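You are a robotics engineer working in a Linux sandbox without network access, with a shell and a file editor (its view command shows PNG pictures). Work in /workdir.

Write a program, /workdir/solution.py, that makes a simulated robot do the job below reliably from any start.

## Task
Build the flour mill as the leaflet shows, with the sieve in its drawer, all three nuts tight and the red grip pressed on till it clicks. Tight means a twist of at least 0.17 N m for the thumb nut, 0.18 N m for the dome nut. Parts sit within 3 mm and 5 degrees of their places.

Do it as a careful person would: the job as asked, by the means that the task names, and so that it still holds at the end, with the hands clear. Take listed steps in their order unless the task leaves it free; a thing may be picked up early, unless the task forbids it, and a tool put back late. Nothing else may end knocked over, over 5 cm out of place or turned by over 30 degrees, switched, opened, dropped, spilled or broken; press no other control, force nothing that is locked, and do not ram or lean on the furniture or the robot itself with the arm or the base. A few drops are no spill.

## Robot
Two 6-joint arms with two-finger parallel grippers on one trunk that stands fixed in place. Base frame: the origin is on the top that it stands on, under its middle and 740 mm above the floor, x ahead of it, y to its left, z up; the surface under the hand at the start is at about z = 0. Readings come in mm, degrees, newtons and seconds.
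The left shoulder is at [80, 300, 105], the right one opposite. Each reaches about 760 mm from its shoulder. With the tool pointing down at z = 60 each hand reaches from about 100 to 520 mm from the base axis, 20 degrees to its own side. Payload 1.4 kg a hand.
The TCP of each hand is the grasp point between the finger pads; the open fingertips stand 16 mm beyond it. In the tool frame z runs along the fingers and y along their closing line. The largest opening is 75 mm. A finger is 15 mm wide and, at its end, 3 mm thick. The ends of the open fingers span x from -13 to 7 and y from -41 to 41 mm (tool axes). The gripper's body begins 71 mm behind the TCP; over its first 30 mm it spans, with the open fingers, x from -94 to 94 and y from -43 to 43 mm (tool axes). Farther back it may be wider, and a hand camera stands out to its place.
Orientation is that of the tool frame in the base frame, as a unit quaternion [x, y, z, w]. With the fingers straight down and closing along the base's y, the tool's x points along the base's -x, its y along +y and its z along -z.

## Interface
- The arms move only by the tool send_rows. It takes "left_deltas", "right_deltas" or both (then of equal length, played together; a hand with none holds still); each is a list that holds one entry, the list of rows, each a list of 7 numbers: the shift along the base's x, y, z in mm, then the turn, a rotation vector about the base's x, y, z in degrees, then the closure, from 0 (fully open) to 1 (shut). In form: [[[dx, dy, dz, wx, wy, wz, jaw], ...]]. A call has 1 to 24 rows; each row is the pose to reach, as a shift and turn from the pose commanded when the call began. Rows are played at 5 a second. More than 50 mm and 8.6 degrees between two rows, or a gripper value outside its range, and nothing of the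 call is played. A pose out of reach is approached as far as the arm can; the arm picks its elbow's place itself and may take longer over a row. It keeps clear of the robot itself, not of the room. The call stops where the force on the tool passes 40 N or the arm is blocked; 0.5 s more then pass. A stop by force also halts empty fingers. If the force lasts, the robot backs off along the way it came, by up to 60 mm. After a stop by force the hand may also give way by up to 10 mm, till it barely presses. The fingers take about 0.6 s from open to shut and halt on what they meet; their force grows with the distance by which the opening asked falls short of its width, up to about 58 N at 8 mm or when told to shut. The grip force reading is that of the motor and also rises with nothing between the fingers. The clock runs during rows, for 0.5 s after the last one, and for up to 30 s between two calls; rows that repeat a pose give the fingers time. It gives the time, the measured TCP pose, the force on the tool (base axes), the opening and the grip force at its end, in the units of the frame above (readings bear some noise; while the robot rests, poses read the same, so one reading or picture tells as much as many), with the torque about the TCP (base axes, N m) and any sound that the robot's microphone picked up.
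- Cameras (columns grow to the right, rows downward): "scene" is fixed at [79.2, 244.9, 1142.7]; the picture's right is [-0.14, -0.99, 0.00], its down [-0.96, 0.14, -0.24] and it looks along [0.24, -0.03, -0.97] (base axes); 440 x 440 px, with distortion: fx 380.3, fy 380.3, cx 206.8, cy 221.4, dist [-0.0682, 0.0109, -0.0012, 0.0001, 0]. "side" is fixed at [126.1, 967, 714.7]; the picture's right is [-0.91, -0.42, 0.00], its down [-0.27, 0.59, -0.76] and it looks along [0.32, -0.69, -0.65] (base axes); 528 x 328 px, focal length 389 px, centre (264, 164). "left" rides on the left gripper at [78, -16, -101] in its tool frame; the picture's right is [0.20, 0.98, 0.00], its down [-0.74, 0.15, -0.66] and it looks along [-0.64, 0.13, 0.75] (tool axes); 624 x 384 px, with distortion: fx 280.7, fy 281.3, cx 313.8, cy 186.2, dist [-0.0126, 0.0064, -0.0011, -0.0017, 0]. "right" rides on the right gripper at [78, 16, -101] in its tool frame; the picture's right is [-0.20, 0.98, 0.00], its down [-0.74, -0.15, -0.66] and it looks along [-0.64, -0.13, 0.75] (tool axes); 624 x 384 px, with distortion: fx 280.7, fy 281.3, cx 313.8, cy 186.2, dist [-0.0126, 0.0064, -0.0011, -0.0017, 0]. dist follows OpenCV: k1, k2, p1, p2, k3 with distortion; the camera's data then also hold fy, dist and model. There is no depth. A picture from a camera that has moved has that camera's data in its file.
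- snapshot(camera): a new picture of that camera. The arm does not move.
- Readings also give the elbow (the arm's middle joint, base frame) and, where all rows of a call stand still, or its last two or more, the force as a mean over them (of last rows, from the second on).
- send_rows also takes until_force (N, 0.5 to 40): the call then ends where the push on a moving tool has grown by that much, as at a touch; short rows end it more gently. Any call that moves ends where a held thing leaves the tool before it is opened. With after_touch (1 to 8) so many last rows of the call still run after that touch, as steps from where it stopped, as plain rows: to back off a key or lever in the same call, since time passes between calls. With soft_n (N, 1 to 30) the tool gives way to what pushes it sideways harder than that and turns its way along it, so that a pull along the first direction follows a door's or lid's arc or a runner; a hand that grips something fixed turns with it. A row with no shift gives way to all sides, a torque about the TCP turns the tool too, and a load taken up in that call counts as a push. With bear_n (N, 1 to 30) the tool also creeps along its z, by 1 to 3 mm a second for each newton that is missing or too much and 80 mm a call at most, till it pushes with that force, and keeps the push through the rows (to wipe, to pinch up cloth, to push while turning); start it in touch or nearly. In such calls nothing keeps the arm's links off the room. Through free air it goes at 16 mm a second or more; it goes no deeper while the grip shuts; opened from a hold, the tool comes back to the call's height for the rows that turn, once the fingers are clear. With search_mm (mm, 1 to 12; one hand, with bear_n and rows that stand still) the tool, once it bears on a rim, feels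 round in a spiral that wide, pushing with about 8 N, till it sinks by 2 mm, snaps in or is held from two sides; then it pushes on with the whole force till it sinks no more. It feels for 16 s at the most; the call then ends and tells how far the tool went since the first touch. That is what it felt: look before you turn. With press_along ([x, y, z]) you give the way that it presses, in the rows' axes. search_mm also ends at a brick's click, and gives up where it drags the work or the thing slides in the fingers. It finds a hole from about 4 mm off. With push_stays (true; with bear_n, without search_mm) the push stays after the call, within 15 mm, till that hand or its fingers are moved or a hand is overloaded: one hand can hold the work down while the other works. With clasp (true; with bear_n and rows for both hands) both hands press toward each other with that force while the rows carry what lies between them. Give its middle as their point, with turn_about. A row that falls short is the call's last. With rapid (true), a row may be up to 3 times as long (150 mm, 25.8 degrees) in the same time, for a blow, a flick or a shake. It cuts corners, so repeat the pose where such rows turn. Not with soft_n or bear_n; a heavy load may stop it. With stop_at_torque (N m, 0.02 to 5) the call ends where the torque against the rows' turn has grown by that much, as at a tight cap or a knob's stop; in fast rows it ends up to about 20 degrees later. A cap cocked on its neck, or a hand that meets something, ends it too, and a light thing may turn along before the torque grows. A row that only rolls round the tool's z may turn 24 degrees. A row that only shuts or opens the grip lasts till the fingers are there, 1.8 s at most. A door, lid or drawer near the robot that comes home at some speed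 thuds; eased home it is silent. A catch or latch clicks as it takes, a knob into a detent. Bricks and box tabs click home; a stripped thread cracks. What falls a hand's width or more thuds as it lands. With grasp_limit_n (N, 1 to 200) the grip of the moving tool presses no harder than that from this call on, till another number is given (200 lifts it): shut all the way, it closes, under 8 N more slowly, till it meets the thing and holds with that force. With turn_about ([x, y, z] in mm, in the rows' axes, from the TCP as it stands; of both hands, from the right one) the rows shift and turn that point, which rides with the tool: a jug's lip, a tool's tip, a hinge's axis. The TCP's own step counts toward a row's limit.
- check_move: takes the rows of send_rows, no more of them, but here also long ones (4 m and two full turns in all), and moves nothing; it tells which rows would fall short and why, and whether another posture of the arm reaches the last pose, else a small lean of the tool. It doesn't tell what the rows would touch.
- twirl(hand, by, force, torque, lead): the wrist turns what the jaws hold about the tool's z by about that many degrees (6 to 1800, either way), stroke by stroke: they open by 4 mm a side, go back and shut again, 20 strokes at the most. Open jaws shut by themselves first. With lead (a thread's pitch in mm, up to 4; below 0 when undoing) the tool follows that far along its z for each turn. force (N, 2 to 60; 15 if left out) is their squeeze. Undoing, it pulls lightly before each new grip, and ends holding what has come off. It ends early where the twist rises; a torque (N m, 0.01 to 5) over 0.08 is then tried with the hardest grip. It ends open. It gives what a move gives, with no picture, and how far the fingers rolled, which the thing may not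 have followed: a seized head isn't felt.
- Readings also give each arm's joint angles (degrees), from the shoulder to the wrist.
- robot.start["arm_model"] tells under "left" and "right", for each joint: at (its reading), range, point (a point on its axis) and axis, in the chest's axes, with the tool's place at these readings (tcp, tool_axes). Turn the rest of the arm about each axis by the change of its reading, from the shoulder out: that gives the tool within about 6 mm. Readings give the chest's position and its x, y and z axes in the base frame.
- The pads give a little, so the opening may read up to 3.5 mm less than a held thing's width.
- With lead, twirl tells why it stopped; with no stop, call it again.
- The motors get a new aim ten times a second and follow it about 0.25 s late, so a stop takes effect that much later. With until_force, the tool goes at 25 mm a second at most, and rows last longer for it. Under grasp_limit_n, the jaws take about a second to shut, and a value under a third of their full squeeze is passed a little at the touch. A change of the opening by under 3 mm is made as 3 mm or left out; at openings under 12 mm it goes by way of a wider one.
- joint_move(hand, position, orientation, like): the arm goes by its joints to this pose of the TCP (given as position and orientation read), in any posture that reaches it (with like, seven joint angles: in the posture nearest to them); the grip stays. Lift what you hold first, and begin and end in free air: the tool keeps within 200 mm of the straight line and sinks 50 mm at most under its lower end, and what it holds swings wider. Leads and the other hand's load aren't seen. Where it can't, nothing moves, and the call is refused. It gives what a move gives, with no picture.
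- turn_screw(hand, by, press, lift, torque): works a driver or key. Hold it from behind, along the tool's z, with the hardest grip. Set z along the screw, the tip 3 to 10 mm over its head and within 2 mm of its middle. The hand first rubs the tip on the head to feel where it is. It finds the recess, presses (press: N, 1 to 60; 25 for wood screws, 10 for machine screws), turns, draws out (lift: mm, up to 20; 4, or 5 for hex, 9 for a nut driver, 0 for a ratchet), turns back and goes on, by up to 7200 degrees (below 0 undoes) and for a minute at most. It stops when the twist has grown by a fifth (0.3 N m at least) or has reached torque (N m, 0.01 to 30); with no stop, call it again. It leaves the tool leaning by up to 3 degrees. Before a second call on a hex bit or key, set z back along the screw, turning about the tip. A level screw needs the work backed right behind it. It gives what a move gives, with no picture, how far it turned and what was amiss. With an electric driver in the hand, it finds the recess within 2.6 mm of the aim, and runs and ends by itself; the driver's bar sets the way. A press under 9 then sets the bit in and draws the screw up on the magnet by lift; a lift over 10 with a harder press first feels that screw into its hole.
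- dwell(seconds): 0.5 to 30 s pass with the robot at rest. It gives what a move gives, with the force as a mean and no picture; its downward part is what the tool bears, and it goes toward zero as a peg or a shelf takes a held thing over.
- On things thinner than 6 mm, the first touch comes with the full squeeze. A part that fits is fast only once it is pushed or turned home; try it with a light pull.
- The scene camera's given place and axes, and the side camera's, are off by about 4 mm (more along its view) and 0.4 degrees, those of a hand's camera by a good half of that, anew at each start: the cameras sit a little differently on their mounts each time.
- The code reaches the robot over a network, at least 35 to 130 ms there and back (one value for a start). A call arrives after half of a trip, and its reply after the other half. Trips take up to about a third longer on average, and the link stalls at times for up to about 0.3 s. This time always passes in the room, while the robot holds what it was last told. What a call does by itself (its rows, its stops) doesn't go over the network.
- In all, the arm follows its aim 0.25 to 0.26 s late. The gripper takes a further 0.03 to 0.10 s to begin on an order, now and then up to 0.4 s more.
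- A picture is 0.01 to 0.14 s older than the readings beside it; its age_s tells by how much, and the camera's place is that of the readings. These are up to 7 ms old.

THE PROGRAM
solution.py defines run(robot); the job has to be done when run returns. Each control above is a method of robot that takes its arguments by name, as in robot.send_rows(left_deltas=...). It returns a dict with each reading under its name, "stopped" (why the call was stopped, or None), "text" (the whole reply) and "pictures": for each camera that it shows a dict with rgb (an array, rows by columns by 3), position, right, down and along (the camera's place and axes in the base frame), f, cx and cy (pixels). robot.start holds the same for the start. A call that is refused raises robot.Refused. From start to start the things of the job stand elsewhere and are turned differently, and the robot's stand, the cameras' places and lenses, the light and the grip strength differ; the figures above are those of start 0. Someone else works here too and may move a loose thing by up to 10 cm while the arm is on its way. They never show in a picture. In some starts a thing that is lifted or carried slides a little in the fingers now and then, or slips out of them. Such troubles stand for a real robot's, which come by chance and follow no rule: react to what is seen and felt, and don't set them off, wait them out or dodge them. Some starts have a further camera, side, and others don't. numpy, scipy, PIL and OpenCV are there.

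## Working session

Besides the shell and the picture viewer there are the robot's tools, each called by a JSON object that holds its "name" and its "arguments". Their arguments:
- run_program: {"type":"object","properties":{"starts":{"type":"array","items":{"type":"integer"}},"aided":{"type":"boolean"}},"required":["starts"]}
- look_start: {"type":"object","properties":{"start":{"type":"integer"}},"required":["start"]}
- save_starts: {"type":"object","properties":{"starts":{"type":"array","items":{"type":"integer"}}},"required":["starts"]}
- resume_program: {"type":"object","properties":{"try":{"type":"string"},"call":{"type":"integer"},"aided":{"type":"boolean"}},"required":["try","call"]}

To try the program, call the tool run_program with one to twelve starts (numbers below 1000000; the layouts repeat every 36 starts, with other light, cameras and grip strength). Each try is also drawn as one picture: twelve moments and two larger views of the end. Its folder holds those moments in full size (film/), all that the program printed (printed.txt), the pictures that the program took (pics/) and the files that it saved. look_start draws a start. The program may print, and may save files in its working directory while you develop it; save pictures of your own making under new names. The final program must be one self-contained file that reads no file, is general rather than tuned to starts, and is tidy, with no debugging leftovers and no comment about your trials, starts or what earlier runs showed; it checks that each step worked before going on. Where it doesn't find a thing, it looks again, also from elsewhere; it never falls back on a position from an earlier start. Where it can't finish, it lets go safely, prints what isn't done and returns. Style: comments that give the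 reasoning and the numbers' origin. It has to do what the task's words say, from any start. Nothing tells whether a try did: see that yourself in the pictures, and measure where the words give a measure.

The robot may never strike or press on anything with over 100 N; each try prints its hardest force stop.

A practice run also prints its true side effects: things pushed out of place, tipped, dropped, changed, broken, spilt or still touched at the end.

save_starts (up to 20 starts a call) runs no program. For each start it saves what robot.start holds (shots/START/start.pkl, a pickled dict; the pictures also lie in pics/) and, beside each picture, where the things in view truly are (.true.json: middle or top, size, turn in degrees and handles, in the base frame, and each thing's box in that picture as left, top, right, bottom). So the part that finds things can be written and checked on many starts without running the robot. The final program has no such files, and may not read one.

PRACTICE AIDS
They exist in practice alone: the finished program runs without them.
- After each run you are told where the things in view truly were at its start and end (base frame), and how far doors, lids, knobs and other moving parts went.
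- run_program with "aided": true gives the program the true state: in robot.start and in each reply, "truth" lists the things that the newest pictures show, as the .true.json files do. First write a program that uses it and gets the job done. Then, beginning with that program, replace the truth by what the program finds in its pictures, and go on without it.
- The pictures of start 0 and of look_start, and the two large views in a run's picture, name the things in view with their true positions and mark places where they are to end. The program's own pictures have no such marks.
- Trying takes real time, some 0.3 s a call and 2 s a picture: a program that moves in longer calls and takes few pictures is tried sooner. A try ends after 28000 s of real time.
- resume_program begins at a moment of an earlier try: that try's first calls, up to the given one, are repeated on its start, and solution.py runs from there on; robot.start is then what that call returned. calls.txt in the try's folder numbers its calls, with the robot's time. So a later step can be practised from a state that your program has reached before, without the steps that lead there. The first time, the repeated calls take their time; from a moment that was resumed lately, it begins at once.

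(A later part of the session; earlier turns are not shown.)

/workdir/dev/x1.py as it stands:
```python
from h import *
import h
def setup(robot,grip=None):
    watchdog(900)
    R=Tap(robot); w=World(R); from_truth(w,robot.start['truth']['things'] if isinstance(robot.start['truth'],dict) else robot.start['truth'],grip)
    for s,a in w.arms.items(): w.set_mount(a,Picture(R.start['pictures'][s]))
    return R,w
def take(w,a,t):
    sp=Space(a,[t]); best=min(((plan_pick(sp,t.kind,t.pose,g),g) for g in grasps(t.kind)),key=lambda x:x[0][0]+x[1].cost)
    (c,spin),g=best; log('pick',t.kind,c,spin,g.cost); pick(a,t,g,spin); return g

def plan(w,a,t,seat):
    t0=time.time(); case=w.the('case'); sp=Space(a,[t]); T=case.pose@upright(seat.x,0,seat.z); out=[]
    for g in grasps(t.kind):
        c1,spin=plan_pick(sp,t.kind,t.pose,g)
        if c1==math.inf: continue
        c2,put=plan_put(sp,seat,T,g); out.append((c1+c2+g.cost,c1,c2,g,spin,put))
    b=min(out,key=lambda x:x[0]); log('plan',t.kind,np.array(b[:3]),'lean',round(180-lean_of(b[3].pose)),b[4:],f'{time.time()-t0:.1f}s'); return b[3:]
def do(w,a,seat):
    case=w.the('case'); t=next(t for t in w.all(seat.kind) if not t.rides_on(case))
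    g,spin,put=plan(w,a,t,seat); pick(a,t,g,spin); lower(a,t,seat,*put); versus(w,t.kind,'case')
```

View /workdir/tmp/m.png

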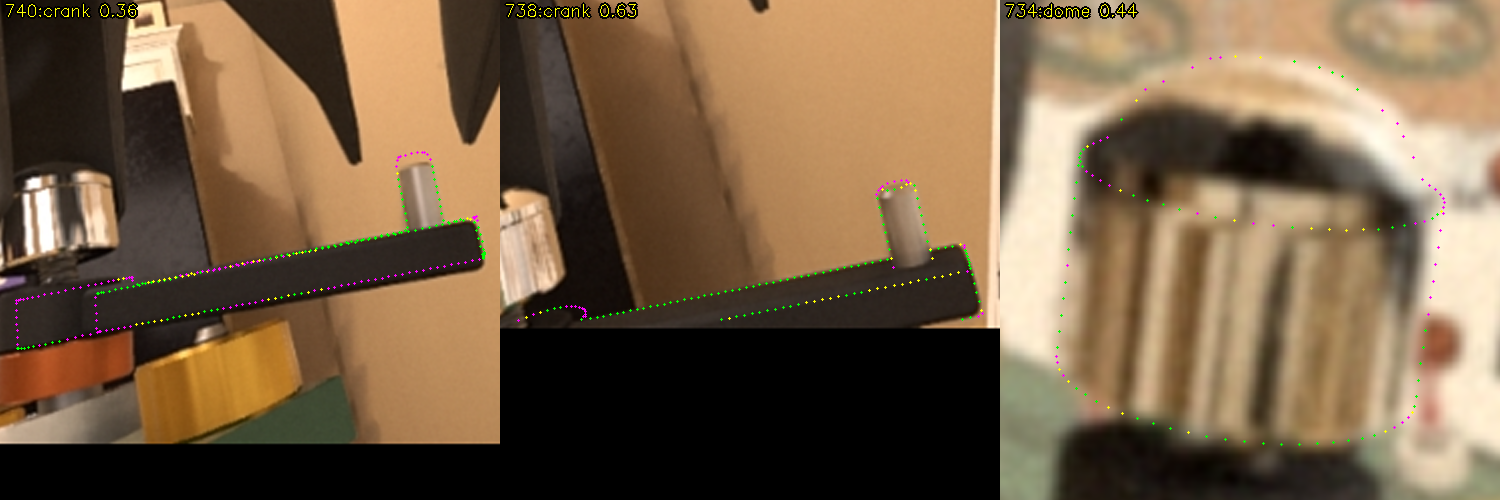

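```bash
cd /workdir; ls; wc -l src/*.py dev/*.py; cat solution.py
```

```text
dev
pics
runs
shots
solution.py
src
start0
tmp
    13 src/p00_head.py
   257 src/p10_geom.py
   112 src/p20_models.py
   173 src/p30_frames.py
   251 src/p40_vision.py
   145 src/p50_arm.py
   140 src/p55_clear.py
   130 src/p60_world.py
   190 src/p70_handle.py
    84 src/p75_fetch.py
   134 src/p80_fit.py
   114 src/p85_screw.py
    34 src/p87_crank.py
    46 dev/ba0.py
    56 dev/ba1.py
     5 dev/build.py
    29 dev/col0.py
     9 dev/err.py
    25 dev/err2.py
    24 dev/err3.py
    51 dev/fing.py
    30 dev/fv.py
    99 dev/h.py
    86 dev/k.py
    18 dev/kin0.py
  1801 dev/mill.py
    12 dev/mo.py
   280 dev/p10_old.py
    53 dev/shape.py
    15 dev/t1.py
    31 dev/t2.py
    21 dev/x1.py
  4468 total
import sys; sys.path.insert(0,'/workdir/dev')
from x1 import *
def run(robot):
    R,w=restore('/workdir/runs/027_start0/ck_eight.pkl',robot); N[0]=732; a=w.builder=w.arms['left']; b=w.arms['right']; case=w.the('case')
    def show(tag):
        log('   T',tag,[(t['name'][-5:],t['centre'],t['yaw'],t['tilt']) for t in R.truth if t['name'] in('dome nut','crank','mill shaft','copper spacer')],np.round(a.torque,2).tolist(),b.force)
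    t=w.the("dome nut"); t.loosen([1.5,1.5,0,0,0,0]); cr=w.the("crank"); cr.put(case,upright(0,0,178,30)@pose((0,0,0),ry(8)),[1.5,1.5,.5,2,2,3])
    S=Spanner(a,t); L=S.arc(S.first,30); a.send(L,[S.open]*len(L),rapid=True); w.look(a,cr,t)
    w.set_mount(b,w.snapshot(b))
    steady_crank(w); show('held'); checkpoint(w,w,'steady')
    S=Spanner(a,t); log(S.first,S.last,180-lean_of(S.grasp)); a.grip(S.open); a.move(S.goal(30))
    L=S.arc(30,S.first); a.send(L,[S.open]*len(L),rapid=True); show('back')
    for n in range(6):
        R.snapshot(camera='left'); t.local=upright(0,0,tr(w,'dome nut')['centre'][2]-11.5)
        settle(a,S.goal(S.first),(FINGER_FRONT,0,FINGER_TIP),2,1.5,2); S.spin_down(0); show(n)
    R.snapshot(camera='left'); checkpoint(w,w,'six')
```

```bash
cd /workdir; cat src/p00_head.py src/p10_geom.py src/p20_models.py
```

```text
"""Builds the flour mill of the leaflet."""

import collections
import functools
import itertools
import math

import cv2
import numpy as np
from scipy.linalg import block_diag
from scipy.spatial import ConvexHull
from scipy.spatial.distance import cdist
from scipy.spatial.transform import Rotation
# ----------------------------------------------------------------------------
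# Frames. A pose is a 4 x 4 matrix; lengths are in mm, angles in degrees.
# ----------------------------------------------------------------------------

UP = np.array([0.0, 0.0, 1.0])
norm = np.linalg.norm


def unit(v):
    return v / np.maximum(norm(v, axis=-1, keepdims=True), 1e-12)


def wrap(angle, period=360.0):
    return (angle + period / 2) % period - period / 2


def bearing(v):
    return math.degrees(math.atan2(v[1], v[0]))


def heading(angle):
    return np.array([math.cos(math.radians(angle)), math.sin(math.radians(angle)), 0.0])


def rx(angle):
    c, s = math.cos(math.radians(angle)), math.sin(math.radians(angle))
    return np.array([[1, 0, 0], [0, c, -s], [0, s, c]])


def ry(angle):
    c, s = math.cos(math.radians(angle)), math.sin(math.radians(angle))
    return np.array([[c, 0, s], [0, 1, 0], [-s, 0, c]])


def rz(angle):
    c, s = math.cos(math.radians(angle)), math.sin(math.radians(angle))
    return np.array([[c, -s, 0], [s, c, 0], [0, 0, 1]])


def turn_matrix(vector):
    return cv2.Rodrigues(np.radians(np.asarray(vector, float)))[0]


def turn_vector(matrix):
    return Rotation.from_matrix(matrix).as_rotvec(degrees=True)


def pose(place=(0, 0, 0), axes=None):
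    T = np.eye(4)
    T[:3, 3] = place
    if axes is not None:
        T[:3, :3] = axes
    return T


def upright(x, y, z=0.0, yaw=0.0):
    return pose((x, y, z), rz(yaw))


def inverse(T):
    return pose(-T[:3, :3].T @ T[:3, 3], T[:3, :3].T)


def carry(T, points):
    return np.asarray(points, float) @ T[:3, :3].T + T[:3, 3]


def shifted(T, shift):
    return pose(T[:3, 3] + shift, T[:3, :3])


def turned(T, vector, about):
    """The pose turned about a point, both given in the outer frame."""
    Q = turn_matrix(vector)
    return pose(about + Q @ (T[:3, 3] - about), Q @ T[:3, :3])


def nudged(T, six):
    """The pose shifted and turned along its own axes."""
    return T @ pose(six[:3], turn_matrix(six[3:6]))


def difference(T, T0):
    """The inverse of nudged: the six numbers that take T0 to T."""
    D = inverse(T0) @ T
    return np.r_[D[:3, 3], turn_vector(D[:3, :3])]


def adjoint(T):
    """Takes a small nudge of the pose T to the same motion as seen at the outer frame's origin."""
    A = np.kron(np.eye(2), T[:3, :3])
    A[:3, 3:] = np.cross(T[:3, 3], T[:3, :3].T).T * math.radians(1)
    return A


def yaw_of(T):
    return bearing(T[:3, 0])


def lean_of(T):
    return math.degrees(math.acos(min(1.0, T[2, 2])))


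# ----------------------------------------------------------------------------
# Solids. Each can list points on its edges and say where rays meet it.
# ----------------------------------------------------------------------------


class Hull:
    """A convex solid round the given corners."""

    def __init__(self, corners, colour, drawn=True):
        self.corners = np.array(corners, float)
        self.colour, self.drawn = colour, drawn
        planes = ConvexHull(self.corners).equations
        self.planes = planes[np.unique(planes.round(4), axis=0, return_index=True)[1]]
        on = np.abs(self.corners @ self.planes[:, :3].T + self.planes[:, 3]) < 0.01
        pairs = itertools.combinations(range(len(self.corners)), 2)
        self.lines = [(i, j) for i, j in pairs if (on[i] & on[j]).sum() > 1]
        self.middle = (self.corners.min(0) + self.corners.max(0)) / 2
        self.reach = norm(self.corners - self.middle, axis=1).max()

    def edges(self, eye, gap):
        points, tangents = [], []
        for i, j in self.lines:
            line = self.corners[j] - self.corners[i]
            n = max(1, round(norm(line) / gap))
            points.append(self.corners[i] + np.outer((np.arange(n) + 0.5) / n, line))
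            tangents.append(np.tile(unit(line), (n, 1)))
        return np.vstack(points), np.vstack(tangents)

    def hit(self, eye, rays):
        slope = rays @ self.planes[:, :3].T
        slope[np.abs(slope) < 1e-9] = 1e-9
        t = -(self.planes[:, :3] @ eye + self.planes[:, 3]) / slope
        enter = np.where(slope < 0, t, -np.inf).max(1)
        leave = np.where(slope > 0, t, np.inf).min(1)
        return np.where((enter < leave) & (enter > 0), enter, np.inf)

    def distance(self, points):
        """Signed distance; beyond a corner it errs to the safe side."""
        return (points @ self.planes[:, :3].T + self.planes[:, 3]).max(1)


def box(x0, x1, y0, y1, z0, z1, colour, drawn=True):
    return Hull(list(itertools.product((x0, x1), (y0, y1), (z0, z1))), colour, drawn)


class Round:
    """A turned solid: a line of (radius, height) points spun about an upright axis."""

    def __init__(self, profile, colour, at=(0, 0), rims=None, drawn=True):
        self.profile = np.array(profile, float)
        self.colour, self.drawn = colour, drawn
        self.at = np.array([*at, 0.0])
        self.rims = [i for i, (r, _) in enumerate(profile) if r > 0] if rims is None else rims
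        r, z = self.profile.T
        self.middle = self.at + UP * (z.min() + z.max()) / 2
        self.reach = math.hypot(r.max(), np.ptp(z) / 2)

    def edges(self, eye, gap):
        eye = eye - self.at
        points, tangents = [], []
        for r, z in self.profile[self.rims]:
            n = max(12, round(2 * math.pi * r / gap))
            a = np.arange(n) * 2 * math.pi / n
            points.append(np.c_[r * np.cos(a), r * np.sin(a), np.full(n, z)])
            tangents.append(np.c_[-np.sin(a), np.cos(a), np.zeros(n)])
        before = None
        for i, ((r0, z0), (r1, z1)) in enumerate(zip(self.profile, self.profile[1:])):
            if z1 <= z0:  # only rising pieces are outer walls with an outline
                before = None
                continue
            cosine = (r0 + (r1 - r0) * (eye[2] - z0) / (z1 - z0)) / max(math.hypot(*eye[:2]), 1e-6)
            angle = math.degrees(math.acos(min(1.0, max(-1.0, cosine))))
            for side in (-1, 1):
                if abs(cosine) < 1 and z1 - z0 >= 1:
                    n = max(2 if r0 == r1 else 1, round((z1 - z0) / gap))
                    out = heading(bearing(eye) + side * angle)
                    line = out * (r1 - r0) + UP * (z1 - z0)
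                    points.append(out * r0 + UP * z0 + np.outer((np.arange(n) + 0.5) / n, line))
                    tangents.append(np.tile(unit(line), (n, 1)))
                # Where the wall bends inward, the outline runs on along the bend.
                n = 0 if before is None or i in self.rims else round(math.radians(angle - before) * r0 / gap)
                for k in range(n):
                    out = heading(bearing(eye) + side * (before + (angle - before) * (k + 0.5) / n))
                    points.append([out * r0 + UP * z0])
                    tangents.append([(-out[1], out[0], 0)])
            before = angle
        if not points:
            return np.zeros((0, 3)), np.zeros((0, 3))
        return np.vstack(points) + self.at, np.vstack(tangents)

    def hit(self, eye, rays):
        e = eye - self.at
        first = np.full(len(rays), np.inf)
        dx, dy, dz = rays.T
        with np.errstate(all="ignore"):
            for (r0, z0), (r1, z1) in zip(self.profile, self.profile[1:]):
                if z0 == z1:
                    t = (z0 - e[2]) / dz
                    r = np.hypot(e[0] + t * dx, e[1] + t * dy)
                    first = np.where((t > 0) & (t < first) & ((r - r0) * (r - r1) <= 0), t, first)
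                    continue
                k = (r1 - r0) / (z1 - z0)
                r = r0 + k * (e[2] - z0)
                a = dx * dx + dy * dy - (k * dz) ** 2
                b = e[0] * dx + e[1] * dy - r * k * dz
                root = np.sqrt(b * b - a * (e[0] ** 2 + e[1] ** 2 - r * r))
                for t in ((-b - root) / a, (-b + root) / a):
                    z = e[2] + t * dz
                    first = np.where((t > 0) & (t < first) & ((z - z0) * (z - z1) <= 0), t, first)
        return first

    def distance(self, points):
        r, z = np.hypot(*(points - self.at)[:, :2].T), points[:, 2]
        a, b = self.profile, np.roll(self.profile, -1, axis=0)
        p = np.c_[r, z][:, None]
        t = np.clip(((p - a) * (b - a)).sum(2) / np.maximum(((b - a) ** 2).sum(1), 1e-9), 0, 1)
        gap = norm(p - a - t[..., None] * (b - a), axis=2).min(1)
        with np.errstate(all="ignore"):
            cross = a[:, 0] + (z[:, None] - a[:, 1]) * (b[:, 0] - a[:, 0]) / (b[:, 1] - a[:, 1])
        spans = (a[:, 1] > z[:, None]) != (b[:, 1] > z[:, None])
        return np.where((spans & (cross > r[:, None])).sum(1) % 2, -gap, gap)


class Wire:
    """Edges to look for that belong to no solid of their own."""

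    drawn, reach, middle = True, 0.0, np.zeros(3)

    def __init__(self, corners, lines):
        self.corners, self.lines = np.array(corners, float), lines

    edges = Hull.edges


def tube(outer, inner, z0, z1, colour, at=(0, 0), drawn=True):
    profile = [(inner, z0), (outer, z0), (outer, z1), (inner, z1), (inner, z0)]
    return Round(profile, colour, at, [1, 2, 3, 4] if inner else [1, 2], drawn)


def cast(bodies, eye, rays):
    """For rays from the eye: how far the first solid is, its body's number and its colour."""
    depth = np.full(len(rays), np.inf)
    owner = np.full(len(rays), -1)
    colour = np.full(len(rays), "", object)
    for number, (solids, T) in enumerate(bodies):
        e, d = (eye - T[:3, 3]) @ T[:3, :3], rays @ T[:3, :3]
        for solid in solids:
            to = solid.middle - e
            near = np.flatnonzero(to @ to - (d @ to) ** 2 < solid.reach ** 2)
            if len(near):
                t = solid.hit(e, d[near])
                near, t = near[t < depth[near]], t[t < depth[near]]
                depth[near], owner[near], colour[near] = t, number, solid.colour
    return depth, owner, colour
# ----------------------------------------------------------------------------
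# The kit and the hand. All sizes were measured by fitting these solids to
# close pictures of the parts. A part's origin is the middle of its foot.
# ----------------------------------------------------------------------------

ROD_X, ROD_TOP = 56.0, 170.0  # the case's two rods stand on its x axis; the drawer opens to -y
FLOOR, DECK, BEARING_TOP = 10.5, 74.0, 81.8  # heights of the case's floor, top plate and bearing
SHAFT_LENGTH, COLLAR = 135.0, 18.0  # the shaft's collar begins this far above its foot
CRANK_PIN_X, CRANK_PIN_TOP = 85.0, 24.0  # from the crank's hub
RACK_PITCH, RACK_FLOOR = 56.0, 5.0  # the rack holds pillar, pillar, shaft in a row along its y


def pin(radius, z0, z1, x=0.0):
    return Round([(0, z0), (radius, z0), (radius, z1 - 1), (radius - 1, z1), (0, z1)], "steel", (x, 0), [3])


def circle(radius, z, x=0.0):
    return Round([(radius, z), (radius + 0.01, z)], "", (x, 0), [0])


def tray(x, y, wall, z0, z1, colour):
    return [box(-x, wall - x, -y, y, z0, z1, colour, False), box(x - wall, x, -y, y, z0, z1, colour, False),
            box(-x, x, -y, wall - y, z0, z1, colour, False), box(-x, x, y - wall, y, z0, z1, colour, False)]


def rectangle(x0, x1, y0, y1, z, trim=0.0):
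    """The four sides of a level rectangle, each shortened at both ends."""
    corners = [(x0 + trim, y0, z), (x1 - trim, y0, z), (x0 + trim, y1, z), (x1 - trim, y1, z),
               (x0, y0 + trim, z), (x0, y1 - trim, z), (x1, y0 + trim, z), (x1, y1 - trim, z)]
    return Wire(corners, [(0, 1), (2, 3), (4, 5), (6, 7)])


SHAPES = {
    "case": [
        box(-75, 75, -75, 75, 0, FLOOR, "black"), box(-68, 68, -68, 68, 62, DECK, "brown"),
        box(-62, -51.5, -62, 62, FLOOR, 62, "brown"), box(51.5, 62, -62, 62, FLOOR, 62, "brown"),
        box(-52, 52, 52, 62, FLOOR, 62, "brown", False), tube(34.7, 30.2, DECK, 81.3, "green"),
        Round([(10, DECK), (10, BEARING_TOP), (5.2, BEARING_TOP), (5.2, DECK)], "brass", rims=[1, 2]),
        pin(3, DECK, ROD_TOP, ROD_X), pin(3, DECK, ROD_TOP, -ROD_X)],
    # The drawer's origin is the point that ends over the middle of the case.
    "drawer": [
        box(-60, 60, -72, -62, 0, 47.7, "brown"), box(-50, -44.7, -62, 50, 0, 46, "wood", False),
        box(44.7, 50, -62, 50, 0, 46, "wood", False), box(-50, 50, 45, 50, 0, 46, "wood", False),
        box(-50, 50, -62, 50, 0, 4, "wood", False), box(-8, 8, -90, -83, 16, 32, "brass", False),
        Wire([(-50, -62, 46), (-50, 50, 46), (50, 50, 46), (50, -62, 46), (-50, -62, 0), (-50, 50, 0),
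              (50, 50, 0), (50, -62, 0), (-44.7, -62, 46), (-44.7, 45, 46), (44.7, 45, 46), (44.7, -62, 46)],
             [(0, 1), (1, 2), (2, 3), (4, 5), (5, 6), (6, 7), (1, 5), (2, 6), (8, 9), (9, 10), (10, 11)])],
    "sieve": [
        *tray(43.5, 52.5, 2, 0, 18.5, "steel"), box(-42, 42, -51, 51, 0, 2, "mesh", False),
        rectangle(-42.6, 42.6, -51.8, 51.8, 18.7, 4), rectangle(-43.5, 43.5, -52.5, 52.5, 0, 4),
        rectangle(-41.3, 41.3, -50.3, 50.3, 2.2, 4)],
    "rack": [box(-26, 26, -82, 82, 0, 21, "wood")],
    "shaft": [Round([(0, 0), (5, 0), (5, COLLAR), (9, COLLAR), (9, 22), (5.9, 22), (5.9, 103), (4, 103),
                     (4, 134), (3, SHAFT_LENGTH), (0, SHAFT_LENGTH)], "steel", rims=[4, 6, 9])],
    "cone": [Round([(6, 0), (17.9, 0), (17.9, 10.5), (10.9, 26), (6, 26), (6, 0)], "cream", rims=[1, 3, 4])],
    "ring": [Round([(20.3, 0), (29.8, 0), (29.8, 28), (23.9, 28), (20.3, 0)], "grey", rims=[0, 1, 2, 3])],
    "hopper": [Round([(30.3, 0), (33, 0), (33, 11.5), (43.8, 34), (43.8, 46), (40.5, 46), (40.5, 35), (23, 9),
                      (23, 6), (30.3, 6), (30.3, 0)], "green", rims=[1, 4, 5])],
    "pillar": [tube(8.7, 3.2, 0, 72, "black")],
    "bridge": [box(-68, 68, -15, 15, 0, 10, "green"), circle(8.5, 10.01), circle(3.4, 10.01, ROD_X),
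               circle(3.4, 10.01, -ROD_X)],
    "thumb nut": [tube(12.1, 3.2, 0, 12, "brass")],
    "bush": [Round([(5.9, 0), (8.3, 0), (8.3, 9), (14, 9), (14, 18), (5.9, 18), (5.9, 0)], "white",
                   rims=[1, 3, 4, 5])],
    "spacer": [tube(12.9, 4.1, 0, 9, "copper")],
    "crank": [tube(12, 4.0, 0, 10, "black"), box(10, 96, -7.2, 7.2, 0, 8, "black"),
              pin(4, 8, CRANK_PIN_TOP, CRANK_PIN_X)],
    "dome nut": [Round([(0, 0), (12.8, 0), (12.8, 14.5), (11.6, 15), (9, 19.3), (5, 22), (0, 23)], "mirror",
                       rims=[1, 2])],
    "grip": [Round([(0, 0), (11.3, 0), (10.6, 9), (15.8, 24.5), (15.8, 30), (10, 37), (0, 37)], "red",
                   rims=[1, 5])],
}
ROUND = {kind for kind, solids in SHAPES.items() if len(solids) == 1 and isinstance(solids[0], Round)}

FINGER_TIP, FINGER_FRONT = 15.0, 6.3  # z of the tip and x of the edge that faces the camera (tool frame)
FULL_OPENING = 75.0


def finger_corners(side, opening):
    """A finger is a thin blade near its tip and a wedge from there up to its rail."""
    blade = [(6.3, 0, 15), (-7, 0, 14), (6.3, 2.8, 15), (-7, 2.8, 14), (6.3, 0, -12), (-28, 0, -12),
             (6.3, 7.5, -12), (-28, 7.5, -12)]
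    wedge = blade[4:] + [(6.3, 0, -62), (6.3, 25, -52), (6.3, 25, -62), (-60, 0, -50), (-94, 0, -62),
                         (-94, 14, -62)]
    return [(np.array(c) + (0, opening / 2, 0)) * (1, side, 1) for c in (blade, wedge)]


@functools.lru_cache(maxsize=None)
def hand_solids(opening):
    """The hand as its own camera sees it. The fingers' sharp edges tell how that camera is mounted."""
    outline = np.array([(6.2, -0.3, 14.7), (6.3, 1.9, -30), (-6.8, -0.15, 13.2), (-43.5, 1.3, -30),
                        (6.2, 2.75, 14.7), (6.3, 7.45, -11.9), (6.3, 20.85, -44)]) + (0, opening / 2, 0)
    solids = [box(-94, 10, -45, 45, -100, -62, "hand", False)]
    for side in (-1, 1):
        solids += [Hull(c, "hand", False) for c in finger_corners(side, opening)]
        solids.append(Wire(outline * (1, side, 1), [(0, 1), (2, 3), (0, 2), (0, 4), (4, 5), (5, 6)]))
    return solids


def skin(solids, gap):
    """Points on the solids' edges and rims, about `gap` apart, for clearance checks."""
    points = []
    for solid in solids:
        if isinstance(solid, Hull):
            points += [solid.corners, solid.edges(None, gap)[0]]
        elif isinstance(solid, Round):
            for (r0, z0), (r1, z1) in zip(solid.profile, solid.profile[1:]):
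                for t in np.arange(0, 1, gap / max(gap, abs(z1 - z0))):
                    r = r0 + t * (r1 - r0)
                    a = np.linspace(0, 2 * math.pi, int(2 * math.pi * r / gap) + 4, endpoint=False)
                    points.append(solid.at + np.c_[r * np.cos(a), r * np.sin(a), 0 * a + z0 + t * (z1 - z0)])
    return np.vstack(points)
```

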